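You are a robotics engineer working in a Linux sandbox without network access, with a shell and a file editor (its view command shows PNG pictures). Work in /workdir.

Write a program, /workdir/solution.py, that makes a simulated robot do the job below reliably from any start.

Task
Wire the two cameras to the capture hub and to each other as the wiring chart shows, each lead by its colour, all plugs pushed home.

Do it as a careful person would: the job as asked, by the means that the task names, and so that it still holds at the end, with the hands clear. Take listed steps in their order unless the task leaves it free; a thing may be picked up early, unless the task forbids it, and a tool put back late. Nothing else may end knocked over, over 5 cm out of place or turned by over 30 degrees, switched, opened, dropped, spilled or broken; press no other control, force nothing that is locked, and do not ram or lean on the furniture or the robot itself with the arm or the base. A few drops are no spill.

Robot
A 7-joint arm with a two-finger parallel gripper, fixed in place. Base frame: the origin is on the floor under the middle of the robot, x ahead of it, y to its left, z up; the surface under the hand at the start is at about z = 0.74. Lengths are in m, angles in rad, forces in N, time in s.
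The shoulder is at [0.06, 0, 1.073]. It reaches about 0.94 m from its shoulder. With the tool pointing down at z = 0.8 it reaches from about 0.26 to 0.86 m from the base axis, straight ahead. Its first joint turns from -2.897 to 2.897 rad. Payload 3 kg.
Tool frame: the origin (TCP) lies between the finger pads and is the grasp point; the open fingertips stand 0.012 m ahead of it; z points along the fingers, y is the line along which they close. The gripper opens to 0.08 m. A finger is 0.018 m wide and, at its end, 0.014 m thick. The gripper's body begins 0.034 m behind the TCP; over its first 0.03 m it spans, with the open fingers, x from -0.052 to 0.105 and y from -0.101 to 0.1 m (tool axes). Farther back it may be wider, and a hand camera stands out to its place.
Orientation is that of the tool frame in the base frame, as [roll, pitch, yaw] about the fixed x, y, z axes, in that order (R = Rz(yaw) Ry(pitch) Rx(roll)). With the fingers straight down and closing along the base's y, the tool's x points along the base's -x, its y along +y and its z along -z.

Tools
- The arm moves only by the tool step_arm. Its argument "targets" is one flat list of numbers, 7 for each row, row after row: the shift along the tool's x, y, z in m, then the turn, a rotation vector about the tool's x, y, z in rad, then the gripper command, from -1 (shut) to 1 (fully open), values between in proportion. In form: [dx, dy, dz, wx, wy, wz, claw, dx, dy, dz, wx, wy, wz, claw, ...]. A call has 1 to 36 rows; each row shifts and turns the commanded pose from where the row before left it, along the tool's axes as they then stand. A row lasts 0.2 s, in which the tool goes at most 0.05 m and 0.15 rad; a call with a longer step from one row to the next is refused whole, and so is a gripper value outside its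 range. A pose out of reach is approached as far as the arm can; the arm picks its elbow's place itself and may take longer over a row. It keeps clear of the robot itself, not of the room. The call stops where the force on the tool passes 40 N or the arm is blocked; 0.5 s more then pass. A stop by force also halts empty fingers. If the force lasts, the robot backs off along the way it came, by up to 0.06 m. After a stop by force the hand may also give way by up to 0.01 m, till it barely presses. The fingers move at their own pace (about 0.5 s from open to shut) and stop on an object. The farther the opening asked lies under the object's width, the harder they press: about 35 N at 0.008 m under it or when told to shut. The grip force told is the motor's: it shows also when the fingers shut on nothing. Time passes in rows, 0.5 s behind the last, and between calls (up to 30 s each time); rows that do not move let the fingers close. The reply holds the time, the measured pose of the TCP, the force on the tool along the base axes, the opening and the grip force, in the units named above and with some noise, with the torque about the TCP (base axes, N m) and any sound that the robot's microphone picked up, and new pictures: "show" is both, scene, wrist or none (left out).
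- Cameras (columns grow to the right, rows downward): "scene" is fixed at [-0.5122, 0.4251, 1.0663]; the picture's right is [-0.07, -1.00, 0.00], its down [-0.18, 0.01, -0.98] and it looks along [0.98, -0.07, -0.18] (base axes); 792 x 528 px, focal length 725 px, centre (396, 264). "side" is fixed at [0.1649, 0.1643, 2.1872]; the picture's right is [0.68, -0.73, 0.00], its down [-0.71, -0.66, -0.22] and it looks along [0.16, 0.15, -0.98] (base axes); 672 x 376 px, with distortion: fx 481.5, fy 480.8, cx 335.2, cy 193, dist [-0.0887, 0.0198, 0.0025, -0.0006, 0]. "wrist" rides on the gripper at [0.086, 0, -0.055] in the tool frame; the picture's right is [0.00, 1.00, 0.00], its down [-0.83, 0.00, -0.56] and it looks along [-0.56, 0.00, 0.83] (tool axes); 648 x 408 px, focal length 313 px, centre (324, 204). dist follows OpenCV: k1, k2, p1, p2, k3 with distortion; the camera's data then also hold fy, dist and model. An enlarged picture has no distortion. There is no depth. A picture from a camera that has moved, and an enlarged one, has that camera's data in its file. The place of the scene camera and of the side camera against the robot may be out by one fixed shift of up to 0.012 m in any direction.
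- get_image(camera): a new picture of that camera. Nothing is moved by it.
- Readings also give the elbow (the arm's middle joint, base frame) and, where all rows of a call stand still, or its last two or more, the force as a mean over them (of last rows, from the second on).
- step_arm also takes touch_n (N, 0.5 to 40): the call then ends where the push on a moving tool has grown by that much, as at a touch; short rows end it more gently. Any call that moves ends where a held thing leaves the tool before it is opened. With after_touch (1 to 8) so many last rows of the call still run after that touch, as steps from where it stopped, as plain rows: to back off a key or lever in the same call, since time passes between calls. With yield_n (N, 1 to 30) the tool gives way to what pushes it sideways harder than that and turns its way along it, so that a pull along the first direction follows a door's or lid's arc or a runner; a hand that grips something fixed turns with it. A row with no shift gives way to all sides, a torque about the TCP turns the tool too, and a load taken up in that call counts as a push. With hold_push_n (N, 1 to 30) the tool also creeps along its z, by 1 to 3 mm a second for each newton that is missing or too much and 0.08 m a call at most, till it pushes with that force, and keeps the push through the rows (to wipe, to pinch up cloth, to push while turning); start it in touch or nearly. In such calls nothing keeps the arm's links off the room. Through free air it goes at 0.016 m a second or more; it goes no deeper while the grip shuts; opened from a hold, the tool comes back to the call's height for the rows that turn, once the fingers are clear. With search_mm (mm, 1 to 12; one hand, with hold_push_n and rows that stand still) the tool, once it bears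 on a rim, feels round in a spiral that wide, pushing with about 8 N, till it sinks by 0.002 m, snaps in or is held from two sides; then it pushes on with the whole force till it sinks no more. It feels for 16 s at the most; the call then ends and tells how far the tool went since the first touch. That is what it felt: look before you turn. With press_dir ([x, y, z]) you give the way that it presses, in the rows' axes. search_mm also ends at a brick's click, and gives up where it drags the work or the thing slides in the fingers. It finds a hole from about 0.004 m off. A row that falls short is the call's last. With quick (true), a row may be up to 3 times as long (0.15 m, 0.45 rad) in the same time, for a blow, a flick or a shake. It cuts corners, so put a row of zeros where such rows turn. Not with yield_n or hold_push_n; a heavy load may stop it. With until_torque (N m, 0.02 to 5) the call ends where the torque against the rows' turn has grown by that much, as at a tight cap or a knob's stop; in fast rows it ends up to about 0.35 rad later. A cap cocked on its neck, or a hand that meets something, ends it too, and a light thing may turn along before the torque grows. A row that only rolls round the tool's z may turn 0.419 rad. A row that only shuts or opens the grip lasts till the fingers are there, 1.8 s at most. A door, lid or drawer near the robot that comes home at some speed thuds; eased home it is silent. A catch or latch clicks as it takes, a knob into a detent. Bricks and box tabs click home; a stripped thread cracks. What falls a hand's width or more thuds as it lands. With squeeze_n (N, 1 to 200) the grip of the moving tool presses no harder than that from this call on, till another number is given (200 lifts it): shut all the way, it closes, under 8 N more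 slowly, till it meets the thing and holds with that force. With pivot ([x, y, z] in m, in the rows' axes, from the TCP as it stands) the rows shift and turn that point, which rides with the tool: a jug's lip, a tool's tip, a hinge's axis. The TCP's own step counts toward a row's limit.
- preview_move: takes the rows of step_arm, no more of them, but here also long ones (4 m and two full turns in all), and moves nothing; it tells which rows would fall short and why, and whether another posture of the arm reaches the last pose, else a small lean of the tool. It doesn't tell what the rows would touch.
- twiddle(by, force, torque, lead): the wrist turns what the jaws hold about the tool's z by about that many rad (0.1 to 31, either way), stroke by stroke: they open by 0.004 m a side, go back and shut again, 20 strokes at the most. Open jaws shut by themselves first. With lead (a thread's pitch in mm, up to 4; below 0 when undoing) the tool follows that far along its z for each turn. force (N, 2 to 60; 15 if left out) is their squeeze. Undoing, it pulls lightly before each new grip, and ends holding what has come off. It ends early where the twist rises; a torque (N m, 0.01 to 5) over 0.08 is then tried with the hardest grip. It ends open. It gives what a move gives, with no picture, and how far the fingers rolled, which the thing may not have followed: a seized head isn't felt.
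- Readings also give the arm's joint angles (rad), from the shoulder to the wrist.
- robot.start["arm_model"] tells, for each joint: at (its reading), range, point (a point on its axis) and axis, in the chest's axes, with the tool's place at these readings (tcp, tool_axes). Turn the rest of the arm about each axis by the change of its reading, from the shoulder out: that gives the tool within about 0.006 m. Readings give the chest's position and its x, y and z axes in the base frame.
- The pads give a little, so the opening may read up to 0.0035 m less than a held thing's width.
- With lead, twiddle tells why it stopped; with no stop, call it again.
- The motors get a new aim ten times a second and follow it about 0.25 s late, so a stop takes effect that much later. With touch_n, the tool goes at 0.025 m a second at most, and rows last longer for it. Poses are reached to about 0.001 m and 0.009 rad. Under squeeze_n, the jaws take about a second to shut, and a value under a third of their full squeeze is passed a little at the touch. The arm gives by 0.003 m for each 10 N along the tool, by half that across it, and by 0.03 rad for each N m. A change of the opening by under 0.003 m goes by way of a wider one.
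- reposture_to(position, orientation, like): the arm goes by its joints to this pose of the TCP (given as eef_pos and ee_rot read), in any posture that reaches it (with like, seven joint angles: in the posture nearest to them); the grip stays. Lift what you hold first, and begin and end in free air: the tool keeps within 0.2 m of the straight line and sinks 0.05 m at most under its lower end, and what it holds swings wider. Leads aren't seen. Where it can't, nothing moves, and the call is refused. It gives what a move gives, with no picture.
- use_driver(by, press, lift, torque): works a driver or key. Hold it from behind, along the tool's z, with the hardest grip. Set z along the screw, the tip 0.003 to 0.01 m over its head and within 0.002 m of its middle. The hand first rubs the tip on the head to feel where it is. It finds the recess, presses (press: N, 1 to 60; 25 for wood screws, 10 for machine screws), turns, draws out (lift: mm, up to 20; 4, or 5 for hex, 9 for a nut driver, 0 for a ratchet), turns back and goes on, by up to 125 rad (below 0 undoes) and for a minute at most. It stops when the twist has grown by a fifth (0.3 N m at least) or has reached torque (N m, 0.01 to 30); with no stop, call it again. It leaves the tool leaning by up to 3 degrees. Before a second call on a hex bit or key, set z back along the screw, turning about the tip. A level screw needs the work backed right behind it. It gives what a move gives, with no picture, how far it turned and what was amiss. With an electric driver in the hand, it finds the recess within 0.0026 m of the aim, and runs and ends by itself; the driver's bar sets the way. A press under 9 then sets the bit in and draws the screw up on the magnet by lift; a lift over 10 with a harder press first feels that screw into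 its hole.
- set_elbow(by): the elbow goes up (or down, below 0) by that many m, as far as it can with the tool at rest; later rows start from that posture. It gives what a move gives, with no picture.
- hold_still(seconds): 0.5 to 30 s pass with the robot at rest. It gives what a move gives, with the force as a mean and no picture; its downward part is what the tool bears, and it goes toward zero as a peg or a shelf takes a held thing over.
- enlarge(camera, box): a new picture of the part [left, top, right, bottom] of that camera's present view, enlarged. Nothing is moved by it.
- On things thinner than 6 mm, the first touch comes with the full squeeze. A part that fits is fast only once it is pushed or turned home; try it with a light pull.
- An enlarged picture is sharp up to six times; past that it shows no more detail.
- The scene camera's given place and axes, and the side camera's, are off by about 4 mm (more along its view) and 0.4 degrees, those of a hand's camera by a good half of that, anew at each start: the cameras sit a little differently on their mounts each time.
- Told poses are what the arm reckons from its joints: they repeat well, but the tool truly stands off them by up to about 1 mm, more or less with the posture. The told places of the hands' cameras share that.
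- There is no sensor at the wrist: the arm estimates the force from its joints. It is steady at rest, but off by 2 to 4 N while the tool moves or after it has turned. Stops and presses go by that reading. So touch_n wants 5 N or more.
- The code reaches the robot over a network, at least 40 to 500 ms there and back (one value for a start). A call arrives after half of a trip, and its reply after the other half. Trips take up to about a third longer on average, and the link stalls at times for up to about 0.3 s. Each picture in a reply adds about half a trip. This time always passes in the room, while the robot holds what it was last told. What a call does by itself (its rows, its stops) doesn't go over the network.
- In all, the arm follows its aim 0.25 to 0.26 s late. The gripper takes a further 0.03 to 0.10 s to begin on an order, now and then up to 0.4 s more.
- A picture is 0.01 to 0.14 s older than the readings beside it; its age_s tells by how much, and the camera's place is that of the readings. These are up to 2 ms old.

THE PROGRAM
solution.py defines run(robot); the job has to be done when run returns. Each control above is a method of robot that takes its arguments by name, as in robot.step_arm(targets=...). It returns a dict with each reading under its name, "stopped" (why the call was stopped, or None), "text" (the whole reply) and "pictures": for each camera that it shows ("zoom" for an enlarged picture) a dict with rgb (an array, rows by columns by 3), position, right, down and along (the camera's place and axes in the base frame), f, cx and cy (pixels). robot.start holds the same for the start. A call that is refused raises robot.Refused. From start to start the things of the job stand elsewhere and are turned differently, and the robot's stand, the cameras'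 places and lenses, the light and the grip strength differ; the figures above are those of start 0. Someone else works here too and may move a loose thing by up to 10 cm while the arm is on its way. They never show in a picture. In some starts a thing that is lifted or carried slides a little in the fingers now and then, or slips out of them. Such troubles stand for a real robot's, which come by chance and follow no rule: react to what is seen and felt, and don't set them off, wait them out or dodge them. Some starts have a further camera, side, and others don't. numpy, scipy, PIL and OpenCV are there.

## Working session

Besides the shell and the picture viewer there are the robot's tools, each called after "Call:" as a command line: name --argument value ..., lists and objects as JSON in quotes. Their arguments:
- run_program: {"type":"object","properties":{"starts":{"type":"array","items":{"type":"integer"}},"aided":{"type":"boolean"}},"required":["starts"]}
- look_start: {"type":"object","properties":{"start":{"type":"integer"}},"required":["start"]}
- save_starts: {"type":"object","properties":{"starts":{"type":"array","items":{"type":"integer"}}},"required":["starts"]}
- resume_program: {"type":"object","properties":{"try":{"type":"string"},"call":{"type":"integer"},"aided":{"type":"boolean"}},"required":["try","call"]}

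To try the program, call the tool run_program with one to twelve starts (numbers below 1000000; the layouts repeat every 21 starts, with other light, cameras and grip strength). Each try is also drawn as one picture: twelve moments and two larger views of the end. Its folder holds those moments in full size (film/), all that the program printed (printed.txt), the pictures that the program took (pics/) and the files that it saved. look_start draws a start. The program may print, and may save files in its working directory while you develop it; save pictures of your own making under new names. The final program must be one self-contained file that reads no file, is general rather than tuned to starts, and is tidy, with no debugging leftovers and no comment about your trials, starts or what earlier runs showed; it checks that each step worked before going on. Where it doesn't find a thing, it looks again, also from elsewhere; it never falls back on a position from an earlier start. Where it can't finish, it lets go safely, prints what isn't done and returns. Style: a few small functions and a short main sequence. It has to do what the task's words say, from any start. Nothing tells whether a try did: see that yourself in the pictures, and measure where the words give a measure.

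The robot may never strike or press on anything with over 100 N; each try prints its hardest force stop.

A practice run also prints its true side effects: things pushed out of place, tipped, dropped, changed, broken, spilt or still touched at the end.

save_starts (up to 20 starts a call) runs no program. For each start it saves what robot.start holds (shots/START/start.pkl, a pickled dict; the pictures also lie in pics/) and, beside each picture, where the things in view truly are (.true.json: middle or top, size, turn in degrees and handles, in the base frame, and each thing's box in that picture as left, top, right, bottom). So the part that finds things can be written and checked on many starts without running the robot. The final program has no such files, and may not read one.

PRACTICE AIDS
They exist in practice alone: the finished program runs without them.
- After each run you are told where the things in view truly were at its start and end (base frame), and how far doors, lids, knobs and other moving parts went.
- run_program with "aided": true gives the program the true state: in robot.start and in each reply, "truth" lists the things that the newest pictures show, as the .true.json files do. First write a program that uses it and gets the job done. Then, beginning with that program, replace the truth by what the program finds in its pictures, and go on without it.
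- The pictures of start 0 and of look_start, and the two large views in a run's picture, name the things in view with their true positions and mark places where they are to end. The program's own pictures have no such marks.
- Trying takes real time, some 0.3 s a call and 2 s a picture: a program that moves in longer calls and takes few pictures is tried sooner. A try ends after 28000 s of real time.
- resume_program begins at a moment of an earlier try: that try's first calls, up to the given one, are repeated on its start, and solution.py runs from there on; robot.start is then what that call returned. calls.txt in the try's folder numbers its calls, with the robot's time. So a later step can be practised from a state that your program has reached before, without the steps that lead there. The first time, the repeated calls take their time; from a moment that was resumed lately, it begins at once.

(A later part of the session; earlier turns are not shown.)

Call:
run_program --starts '[252,253,254,255,256,257,258,259,260,261,262,263]'

```text
start 252: the program ran to its end; ended at 772 s after 437 calls; force stops 0; side effects: none; picture: runs/033_start252/film.png
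truly, at the start (base frame, m): red lead middle [0.238, 0.6, 0.743]; red plug middle [0.223, 0.702, 0.746], turned -18.0 degrees; red plug middle [0.311, 0.674, 0.746], turned -18.0 degrees; blue lead middle [0.212, 0.508, 0.744]; blue plug middle [0.238, 0.613, 0.746], turned -44.0 degrees; blue plug middle [0.319, 0.538, 0.746], turned -46.0 degrees; yellow lead middle [0.309, 0.4, 0.743]; yellow plug middle [0.306, 0.579, 0.746], turned -50.0 degrees; yellow plug middle [0.486, 0.37, 0.746], turned -49.0 degrees; green lead middle [0.456, 0.157, 0.743]; green plug middle [0.512, 0.251, 0.746], turned -61.0 degrees; green plug middle [0.565, 0.155, 0.746], turned -61.0 degrees; black lead middle [0.74, 0.068, 0.743]; black plug middle [0.707, 0.166, 0.746], turned -8.0 degrees; black plug middle [0.798, 0.153, 0.746], turned -8.0 degrees
truly, at the end (base frame, m): red lead middle [0.307, 0.475, 0.775]; red plug middle [0.316, 0.589, 0.79], turned -45.0 degrees; red plug middle [0.42, 0.485, 0.79], turned -45.0 degrees; blue lead middle [0.333, 0.447, 0.77]; blue plug middle [0.339, 0.565, 0.79], turned -44.0 degrees; blue plug middle [0.451, 0.454, 0.79], turned -45.0 degrees; yellow lead middle [0.429, 0.353, 0.759]; yellow plug middle [0.364, 0.543, 0.79], turned -44.0 degrees; yellow plug middle [0.619, 0.289, 0.79], turned -44.0 degrees; green lead middle [0.475, 0.304, 0.773]; green plug middle [0.482, 0.423, 0.79], turned -45.0 degrees; green plug middle [0.594, 0.31, 0.79], turned -44.0 degrees; black lead middle [0.477, 0.299, 0.776]; black plug middle [0.513, 0.391, 0.79], turned -45.0 degrees; black plug middle [0.57, 0.334, 0.79], turned -45.0 degrees
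All ten plugs are home.

start 253: the program ran to its end; ended at 674 s after 406 calls; force stops 0; side effects: none; picture: runs/033_start253/film.png
truly, at the start (base frame, m): red lead middle [0.049, 0.715, 0.743]; red plug middle [0.102, 0.803, 0.746], turned -57.0 degrees; red plug middle [0.152, 0.725, 0.746], turned -57.0 degrees; blue lead middle [0.152, 0.601, 0.743]; blue plug middle [0.201, 0.7, 0.746], turned -57.0 degrees; blue plug middle [0.262, 0.608, 0.746], turned -57.0 degrees; yellow lead middle [0.462, 0.381, 0.743]; yellow plug middle [0.411, 0.553, 0.746], turned -34.0 degrees; yellow plug middle [0.641, 0.401, 0.746], turned -33.0 degrees; green lead middle [0.595, 0.303, 0.744]; green plug middle [0.576, 0.411, 0.746], turned -19.0 degrees; green plug middle [0.679, 0.373, 0.746], turned -19.0 degrees; black lead middle [0.614, 0.206, 0.744]; black plug middle [0.676, 0.298, 0.746], turned -57.0 degrees; black plug middle [0.713, 0.2, 0.746], turned -63.0 degrees
truly, at the end (base frame, m): red lead middle [0.307, 0.616, 0.776]; red plug middle [0.316, 0.73, 0.79], turned -45.0 degrees; red plug middle [0.42, 0.626, 0.79], turned -45.0 degrees; blue lead middle [0.332, 0.587, 0.773]; blue plug middle [0.339, 0.706, 0.79], turned -44.0 degrees; blue plug middle [0.45, 0.595, 0.79], turned -45.0 degrees; yellow lead middle [0.429, 0.494, 0.759]; yellow plug middle [0.364, 0.685, 0.79], turned -44.0 degrees; yellow plug middle [0.619, 0.43, 0.79], turned -44.0 degrees; green lead middle [0.477, 0.443, 0.774]; green plug middle [0.482, 0.564, 0.79], turned -45.0 degrees; green plug middle [0.594, 0.451, 0.79], turned -43.0 degrees; black lead middle [0.477, 0.441, 0.775]; black plug middle [0.513, 0.533, 0.79], turned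 -45.0 degrees; black plug middle [0.57, 0.476, 0.79], turned -45.0 degrees
All ten plugs are home.

start 254: the program ran to its end; ended at 641 s after 379 calls; force stops 0; side effects: none; picture: runs/033_start254/film.png
truly, at the start (base frame, m): red lead middle [-0.023, 0.637, 0.741]; red plug middle [0.021, 0.73, 0.746], turned -51.0 degrees; red plug middle [0.078, 0.658, 0.746], turned -51.0 degrees; blue lead middle [0.229, 0.593, 0.743]; blue plug middle [0.252, 0.701, 0.746], turned -42.0 degrees; blue plug middle [0.334, 0.627, 0.746], turned -42.0 degrees; yellow lead middle [0.323, 0.409, 0.743]; yellow plug middle [0.273, 0.582, 0.746], turned -34.0 degrees; yellow plug middle [0.501, 0.427, 0.746], turned -34.0 degrees; green lead middle [0.387, 0.272, 0.743]; green plug middle [0.401, 0.38, 0.746], turned -37.0 degrees; green plug middle [0.488, 0.313, 0.746], turned -37.0 degrees; black lead middle [0.68, 0.25, 0.743]; black plug middle [0.663, 0.351, 0.746], turned -17.0 degrees; black plug middle [0.751, 0.325, 0.746], turned -17.0 degrees
truly, at the end (base frame, m): red lead middle [0.272, 0.581, 0.773]; red plug middle [0.28, 0.695, 0.79], turned -46.0 degrees; red plug middle [0.384, 0.591, 0.789], turned -45.0 degrees; blue lead middle [0.3, 0.55, 0.77]; blue plug middle [0.304, 0.671, 0.79], turned -43.0 degrees; blue plug middle [0.415, 0.56, 0.79], turned -45.0 degrees; yellow lead middle [0.395, 0.458, 0.759]; yellow plug middle [0.329, 0.649, 0.79], turned -43.0 degrees; yellow plug middle [0.583, 0.395, 0.79], turned -44.0 degrees; green lead middle [0.439, 0.41, 0.773]; green plug middle [0.446, 0.529, 0.79], turned -45.0 degrees; green plug middle [0.558, 0.416, 0.79], turned -45.0 degrees; black lead middle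 [0.442, 0.405, 0.775]; black plug middle [0.478, 0.497, 0.79], turned -45.0 degrees; black plug middle [0.535, 0.44, 0.79], turned -45.0 degrees
All ten plugs are home.

start 255: the program ran to its end; ended at 543 s after 348 calls; force stops 0; side effects: none; picture: runs/033_start255/film.png
truly, at the start (base frame, m): red lead middle [0.148, 0.631, 0.742]; red plug middle [0.12, 0.73, 0.746], turned -10.0 degrees; red plug middle [0.21, 0.714, 0.746], turned -10.0 degrees; blue lead middle [0.287, 0.67, 0.743]; blue plug middle [0.307, 0.778, 0.746], turned -40.0 degrees; blue plug middle [0.391, 0.707, 0.746], turned -40.0 degrees; yellow lead middle [0.39, 0.457, 0.743]; yellow plug middle [0.389, 0.637, 0.746], turned -50.0 degrees; yellow plug middle [0.567, 0.426, 0.746], turned -50.0 degrees; green lead middle [0.635, 0.348, 0.743]; green plug middle [0.656, 0.455, 0.746], turned -41.0 degrees; green plug middle [0.739, 0.383, 0.746], turned -41.0 degrees; black lead middle [0.715, 0.127, 0.743]; black plug middle [0.682, 0.224, 0.746], turned -8.0 degrees; black plug middle [0.773, 0.212, 0.746], turned -8.0 degrees
truly, at the end (base frame, m): red lead middle [0.378, 0.616, 0.777]; red plug middle [0.386, 0.73, 0.791], turned -45.0 degrees; red plug middle [0.491, 0.626, 0.79], turned -45.0 degrees; blue lead middle [0.404, 0.586, 0.772]; blue plug middle [0.41, 0.706, 0.79], turned -43.0 degrees; blue plug middle [0.522, 0.595, 0.79], turned -45.0 degrees; yellow lead middle [0.501, 0.494, 0.759]; yellow plug middle [0.435, 0.685, 0.79], turned -44.0 degrees; yellow plug middle [0.689, 0.43, 0.79], turned -44.0 degrees; green lead middle [0.546, 0.444, 0.774]; green plug middle [0.553, 0.564, 0.79], turned -45.0 degrees; green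 plug middle [0.665, 0.452, 0.79], turned -44.0 degrees; black lead middle [0.548, 0.441, 0.776]; black plug middle [0.584, 0.533, 0.79], turned -45.0 degrees; black plug middle [0.641, 0.476, 0.79], turned -45.0 degrees
All ten plugs are home.

start 256: the program ran to its end; ended at 564 s after 348 calls; force stops 0; side effects: none; picture: runs/033_start256/film.png
truly, at the start (base frame, m): red lead middle [0.054, 0.588, 0.742]; red plug middle [0.076, 0.689, 0.746], turned -39.0 degrees; red plug middle [0.148, 0.631, 0.746], turned -39.0 degrees; blue lead middle [0.163, 0.643, 0.743]; blue plug middle [0.21, 0.743, 0.746], turned -55.0 degrees; blue plug middle [0.273, 0.653, 0.746], turned -55.0 degrees; yellow lead middle [0.282, 0.386, 0.742]; yellow plug middle [0.251, 0.564, 0.746], turned -40.0 degrees; yellow plug middle [0.462, 0.385, 0.746], turned -40.0 degrees; green lead middle [0.468, 0.251, 0.743]; green plug middle [0.507, 0.354, 0.746], turned -51.0 degrees; green plug middle [0.577, 0.268, 0.746], turned -51.0 degrees; black lead middle [0.655, 0.293, 0.743]; black plug middle [0.728, 0.365, 0.746], turned -72.0 degrees; black plug middle [0.757, 0.278, 0.746], turned -72.0 degrees
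truly, at the end (base frame, m): red lead middle [0.272, 0.581, 0.774]; red plug middle [0.28, 0.695, 0.79], turned -45.0 degrees; red plug middle [0.384, 0.591, 0.79], turned -45.0 degrees; blue lead middle [0.3, 0.553, 0.765]; blue plug middle [0.304, 0.671, 0.79], turned -43.0 degrees; blue plug middle [0.415, 0.56, 0.79], turned -46.0 degrees; yellow lead middle [0.412, 0.455, 0.768]; yellow plug middle [0.329, 0.65, 0.79], turned -44.0 degrees; yellow plug middle [0.583, 0.395, 0.79], turned -45.0 degrees; green lead middle [0.44, 0.41, 0.773]; green plug middle [0.446, 0.529, 0.79], turned -45.0 degrees; green plug middle [0.559, 0.416, 0.79], turned -43.0 degrees; black lead middle [0.442, 0.404, 0.776]; black plug middle [0.478, 0.497, 0.79], turned -44.0 degrees; black plug middle [0.535, 0.44, 0.791], turned -45.0 degrees
All ten plugs are home.

start 257: the program ran to its end; ended at 584 s after 319 calls; force stops 0; side effects: none; picture: runs/033_start257/film.png
truly, at the start (base frame, m): red lead middle [0.111, 0.62, 0.743]; red plug middle [0.127, 0.722, 0.746], turned -35.0 degrees; red plug middle [0.202, 0.669, 0.746], turned -35.0 degrees; blue lead middle [0.212, 0.68, 0.743]; blue plug middle [0.232, 0.788, 0.746], turned -41.0 degrees; blue plug middle [0.315, 0.716, 0.746], turned -40.0 degrees; yellow lead middle [0.316, 0.445, 0.743]; yellow plug middle [0.315, 0.624, 0.746], turned -50.0 degrees; yellow plug middle [0.493, 0.414, 0.746], turned -50.0 degrees; green lead middle [0.522, 0.231, 0.743]; green plug middle [0.508, 0.339, 0.746], turned -23.0 degrees; green plug middle [0.61, 0.297, 0.746], turned -22.0 degrees; black lead middle [0.655, 0.256, 0.743]; black plug middle [0.724, 0.335, 0.746], turned -71.0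 degrees; black plug middle [0.754, 0.248, 0.746], turned -71.0 degrees
truly, at the end (base frame, m): red lead middle [0.308, 0.616, 0.776]; red plug middle [0.316, 0.73, 0.79], turned -45.0 degrees; red plug middle [0.42, 0.626, 0.79], turned -45.0 degrees; blue lead middle [0.336, 0.589, 0.765]; blue plug middle [0.339, 0.706, 0.79], turned -43.0 degrees; blue plug middle [0.451, 0.595, 0.79], turned -45.0 degrees; yellow lead middle [0.446, 0.489, 0.768]; yellow plug middle [0.364, 0.685, 0.79], turned -44.0 degrees; yellow plug middle [0.619, 0.43, 0.79], turned -45.0 degrees; green lead middle [0.475, 0.445, 0.773]; green plug middle [0.482, 0.564, 0.79], turned -45.0 degrees; green plug middle [0.594, 0.452, 0.79], turned -45.0 degrees; black lead middle [0.482, 0.437, 0.776]; black plug middle [0.513, 0.533, 0.79], turned -45.0 degrees; black plug middle [0.57, 0.476, 0.791], turned -45.0 degrees
All ten plugs are home.

start 258: the program ran to its end; ended at 731 s after 435 calls; force stops 0; side effects: none; picture: runs/033_start258/film.png
truly, at the start (base frame, m): red lead middle [0.284, 0.601, 0.743]; red plug middle [0.296, 0.704, 0.746], turned -33.0 degrees; red plug middle [0.373, 0.654, 0.746], turned -33.0 degrees; blue lead middle [0.24, 0.389, 0.742]; blue plug middle [0.279, 0.492, 0.746], turned -51.0 degrees; blue plug middle [0.348, 0.407, 0.747], turned -51.0 degrees; yellow lead middle [0.374, 0.313, 0.743]; yellow plug middle [0.389, 0.493, 0.746], turned -55.0 degrees; yellow plug middle [0.547, 0.267, 0.746], turned -55.0 degrees; green lead middle [0.543, 0.225, 0.743]; green plug middle [0.606, 0.315, 0.746], turned -65.0 degrees; green plug middle [0.652, 0.215, 0.746], turned -65.0 degrees; black lead middle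 [0.705, 0.181, 0.743]; black plug middle [0.782, 0.256, 0.746], turned -78.0 degrees; black plug middle [0.802, 0.166, 0.746], turned -78.0 degrees
truly, at the end (base frame, m): red lead middle [0.378, 0.475, 0.775]; red plug middle [0.387, 0.589, 0.79], turned -45.0 degrees; red plug middle [0.49, 0.485, 0.79], turned -45.0 degrees; blue lead middle [0.405, 0.445, 0.771]; blue plug middle [0.41, 0.565, 0.79], turned -43.0 degrees; blue plug middle [0.522, 0.453, 0.79], turned -45.0 degrees; yellow lead middle [0.499, 0.354, 0.757]; yellow plug middle [0.435, 0.543, 0.79], turned -44.0 degrees; yellow plug middle [0.689, 0.289, 0.79], turned -44.0 degrees; green lead middle [0.547, 0.303, 0.772]; green plug middle [0.553, 0.422, 0.79], turned -45.0 degrees; green plug middle [0.665, 0.31, 0.79], turned -44.0 degrees; black lead middle [0.555, 0.293, 0.775]; black plug middle [0.584, 0.391, 0.791], turned -45.0 degrees; black plug middle [0.641, 0.334, 0.79], turned -45.0 degrees
All ten plugs are home.

start 259: the program ran to its end; ended at 737 s after 403 calls; force stops 0; side effects: none; picture: runs/033_start259/film.png
truly, at the start (base frame, m): red lead middle [0.123, 0.704, 0.743]; red plug middle [0.109, 0.806, 0.746], turned -18.0 degrees; red plug middle [0.196, 0.777, 0.746], turned -18.0 degrees; blue lead middle [0.132, 0.399, 0.738]; blue plug middle [0.123, 0.509, 0.746], turned -26.0 degrees; blue plug middle [0.222, 0.461, 0.746], turned -26.0 degrees; yellow lead middle [0.307, 0.395, 0.743]; yellow plug middle [0.279, 0.573, 0.746], turned -41.0 degrees; yellow plug middle [0.486, 0.391, 0.746], turned -41.0 degrees; green lead middle [0.496, 0.205, 0.743]; green plug middle [0.504, 0.314, 0.746], turned -34.0 degrees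; green plug middle [0.595, 0.253, 0.746], turned -34.0 degrees; black lead middle [0.635, 0.235, 0.747]; black plug middle [0.699, 0.317, 0.746], turned -65.0 degrees; black plug middle [0.737, 0.233, 0.746], turned -65.0 degrees
truly, at the end (base frame, m): red lead middle [0.237, 0.545, 0.775]; red plug middle [0.245, 0.66, 0.79], turned -45.0 degrees; red plug middle [0.349, 0.556, 0.79], turned -45.0 degrees; blue lead middle [0.262, 0.516, 0.773]; blue plug middle [0.268, 0.636, 0.79], turned -44.0 degrees; blue plug middle [0.38, 0.524, 0.79], turned -45.0 degrees; yellow lead middle [0.36, 0.423, 0.758]; yellow plug middle [0.294, 0.614, 0.79], turned -43.0 degrees; yellow plug middle [0.548, 0.36, 0.79], turned -44.0 degrees; green lead middle [0.404, 0.375, 0.772]; green plug middle [0.411, 0.493, 0.79], turned -45.0 degrees; green plug middle [0.523, 0.381, 0.79], turned -45.0 degrees; black lead middle [0.408, 0.368, 0.779]; black plug middle [0.442, 0.462, 0.791], turned -45.0 degrees; black plug middle [0.5, 0.405, 0.79], turned -45.0 degrees
All ten plugs are home.

start 260: the program ran to its end; ended at 667 s after 425 calls; force stops 0; side effects: none; picture: runs/033_start260/film.png
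truly, at the start (base frame, m): red lead middle [0.305, 0.695, 0.743]; red plug middle [0.326, 0.784, 0.746], turned -30.0 degrees; red plug middle [0.406, 0.738, 0.746], turned -30.0 degrees; blue lead middle [0.245, 0.531, 0.743]; blue plug middle [0.277, 0.636, 0.746], turned -47.0 degrees; blue plug middle [0.352, 0.556, 0.746], turned -47.0 degrees; yellow lead middle [0.391, 0.356, 0.743]; yellow plug middle [0.381, 0.535, 0.746], turned -47.0 degrees; yellow plug middle [0.57, 0.333, 0.746], turned -48.0 degrees; green lead middle [0.572, 0.284, 0.743]; green plug middle [0.555, 0.392, 0.746], turned -21.0 degrees; green plug middle [0.658, 0.352, 0.746], turned -21.0 degrees; black lead middle [0.735, 0.151, 0.743]; black plug middle [0.796, 0.234, 0.746], turned -63.0 degrees; black plug middle [0.838, 0.153, 0.746], turned -63.0 degrees
truly, at the end (base frame, m): red lead middle [0.372, 0.555, 0.774]; red plug middle [0.387, 0.66, 0.79], turned -45.0 degrees; red plug middle [0.49, 0.556, 0.79], turned -45.0 degrees; blue lead middle [0.404, 0.516, 0.771]; blue plug middle [0.41, 0.635, 0.79], turned -43.0 degrees; blue plug middle [0.521, 0.524, 0.79], turned -45.0 degrees; yellow lead middle [0.5, 0.423, 0.759]; yellow plug middle [0.435, 0.614, 0.79], turned -44.0 degrees; yellow plug middle [0.689, 0.36, 0.79], turned -45.0 degrees; green lead middle [0.546, 0.374, 0.775]; green plug middle [0.552, 0.493, 0.791], turned -45.0 degrees; green plug middle [0.664, 0.381, 0.79], turned -44.0 degrees; black lead middle [0.548, 0.369, 0.776]; black plug middle [0.584, 0.462, 0.79], turned -45.0 degrees; black plug middle [0.641, 0.405, 0.79], turned -45.0 degrees
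All ten plugs are home.

start 261: the program ran to its end; ended at 699 s after 406 calls; force stops 0; side effects: none; picture: runs/033_start261/film.png
truly, at the start (base frame, m): red lead middle [0.089, 0.58, 0.743]; red plug middle [0.111, 0.681, 0.746], turned -38.0 degrees; red plug middle [0.183, 0.624, 0.746], turned -38.0 degrees; blue lead middle [0.214, 0.598, 0.745]; blue plug middle [0.189, 0.7, 0.746], turned -12.0 degrees; blue plug middle [0.297, 0.677, 0.746], turned -12.0 degrees; yellow lead middle [0.323, 0.432, 0.743]; yellow plug middle [0.293, 0.61, 0.746], turned -41.0 degrees; yellow plug middle [0.502, 0.43, 0.746], turned -41.0 degrees; green lead middle [0.484, 0.199, 0.743]; green plug middle [0.46, 0.306, 0.746], turned -18.0 degrees; green plug middle [0.565, 0.273, 0.746], turned -18.0 degrees; black lead middle [0.722, 0.178, 0.743]; black plug middle [0.689, 0.276, 0.746], turned -8.0 degrees; black plug middle [0.781, 0.264, 0.746], turned -8.0 degrees
truly, at the end (base frame, m): red lead middle [0.272, 0.581, 0.777]; red plug middle [0.281, 0.695, 0.79], turned -45.0 degrees; red plug middle [0.384, 0.591, 0.79], turned -45.0 degrees; blue lead middle [0.293, 0.555, 0.774]; blue plug middle [0.304, 0.671, 0.79], turned -43.0 degrees; blue plug middle [0.415, 0.56, 0.79], turned -45.0 degrees; yellow lead middle [0.395, 0.458, 0.759]; yellow plug middle [0.329, 0.649, 0.79], turned -44.0 degrees; yellow plug middle [0.583, 0.395, 0.79], turned -44.0 degrees; green lead middle [0.439, 0.41, 0.774]; green plug middle [0.446, 0.529, 0.79], turned -45.0 degrees; green plug middle [0.558, 0.416, 0.79], turned -44.0 degrees; black lead middle [0.442, 0.405, 0.776]; black plug middle [0.478, 0.498, 0.79], turned -45.0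 degrees; black plug middle [0.535, 0.44, 0.791], turned -45.0 degrees
All ten plugs are home.

start 262: the program ran to its end; ended at 611 s after 406 calls; force stops 0; side effects: none; picture: runs/033_start262/film.png
truly, at the start (base frame, m): red lead middle [0.084, 0.601, 0.74]; red plug middle [0.061, 0.701, 0.746], turned -13.0 degrees; red plug middle [0.15, 0.68, 0.746], turned -13.0 degrees; blue lead middle [0.229, 0.615, 0.744]; blue plug middle [0.277, 0.714, 0.746], turned -55.0 degrees; blue plug middle [0.338, 0.623, 0.746], turned -57.0 degrees; yellow lead middle [0.333, 0.511, 0.743]; yellow plug middle [0.314, 0.692, 0.746], turned -44.0 degrees; yellow plug middle [0.511, 0.498, 0.746], turned -44.0 degrees; green lead middle [0.422, 0.349, 0.743]; green plug middle [0.446, 0.455, 0.746], turned -43.0 degrees; green plug middle [0.527, 0.381, 0.746], turned -43.0 degrees; black lead middle [0.665, 0.316, 0.743]; black plug middle [0.668, 0.419, 0.746], turned -28.0 degrees; black plug middle [0.749, 0.376, 0.746], turned -28.0 degrees; lens module middle [0.79, 0.132, 0.754], turned -45.0 degrees
truly, at the end (base frame, m): red lead middle [0.272, 0.651, 0.778]; red plug middle [0.28, 0.766, 0.79], turned -45.0 degrees; red plug middle [0.384, 0.662, 0.79], turned -45.0 degrees; blue lead middle [0.296, 0.623, 0.775]; blue plug middle [0.304, 0.742, 0.79], turned -44.0 degrees; blue plug middle [0.415, 0.63, 0.79], turned -45.0 degrees; yellow lead middle [0.395, 0.528, 0.759]; yellow plug middle [0.329, 0.72, 0.79], turned -43.0 degrees; yellow plug middle [0.583, 0.466, 0.79], turned -44.0 degrees; green lead middle [0.44, 0.48, 0.774]; green plug middle [0.446, 0.599, 0.79], turned -45.0 degrees; green plug middle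 [0.558, 0.487, 0.79], turned -44.0 degrees; black lead middle [0.442, 0.476, 0.776]; black plug middle [0.478, 0.568, 0.79], turned -45.0 degrees; black plug middle [0.535, 0.511, 0.79], turned -45.0 degrees
All ten plugs are home.

start 263: the program ran to its end; ended at 698 s after 408 calls; force stops 0; side effects: none; picture: runs/033_start263/film.png
truly, at the start (base frame, m): red lead middle [0.317, 0.705, 0.743]; red plug middle [0.382, 0.784, 0.746], turned -66.0 degrees; red plug middle [0.42, 0.7, 0.746], turned -66.0 degrees; blue lead middle [0.357, 0.42, 0.746]; blue plug middle [0.356, 0.531, 0.746], turned -30.0 degrees; blue plug middle [0.451, 0.476, 0.746], turned -29.0 degrees; yellow lead middle [0.41, 0.423, 0.743]; yellow plug middle [0.385, 0.601, 0.746], turned -42.0 degrees; yellow plug middle [0.59, 0.416, 0.746], turned -42.0 degrees; green lead middle [0.635, 0.162, 0.743]; green plug middle [0.623, 0.271, 0.746], turned -24.0 degrees; green plug middle [0.724, 0.226, 0.746], turned -24.0 degrees; black lead middle [0.766, 0.196, 0.743]; black plug middle [0.797, 0.301, 0.746], turned -52.0 degrees; black plug middle [0.854, 0.229, 0.746], turned -52.0 degrees
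truly, at the end (base frame, m): red lead middle [0.414, 0.51, 0.776]; red plug middle [0.422, 0.624, 0.79], turned -45.0 degrees; red plug middle [0.526, 0.52, 0.79], turned -45.0 degrees; blue lead middle [0.438, 0.481, 0.773]; blue plug middle [0.446, 0.599, 0.79], turned -42.0 degrees; blue plug middle [0.557, 0.489, 0.79], turned -45.0 degrees; yellow lead middle [0.536, 0.387, 0.759]; yellow plug middle [0.47, 0.579, 0.79], turned -44.0 degrees; yellow plug middle [0.725, 0.324, 0.79], turned -44.0 degrees; green lead middle [0.581, 0.339, 0.772]; green plug middle [0.588, 0.458, 0.79], turned -45.0 degrees; green plug middle [0.7, 0.346, 0.79], turned -44.0 degrees; black lead middle [0.596, 0.324, 0.776]; black plug middle [0.619, 0.427, 0.79], turned -45.0 degrees; black plug middle [0.676, 0.37, 0.79], turned -45.0 degrees
All ten plugs are home.
```

```bash
cd /workdir; cat runs/033_start25*/printed.txt runs/033_start26*/printed.txt | sort | uniq -c
```

```text
     12 All ten plugs are home.
```

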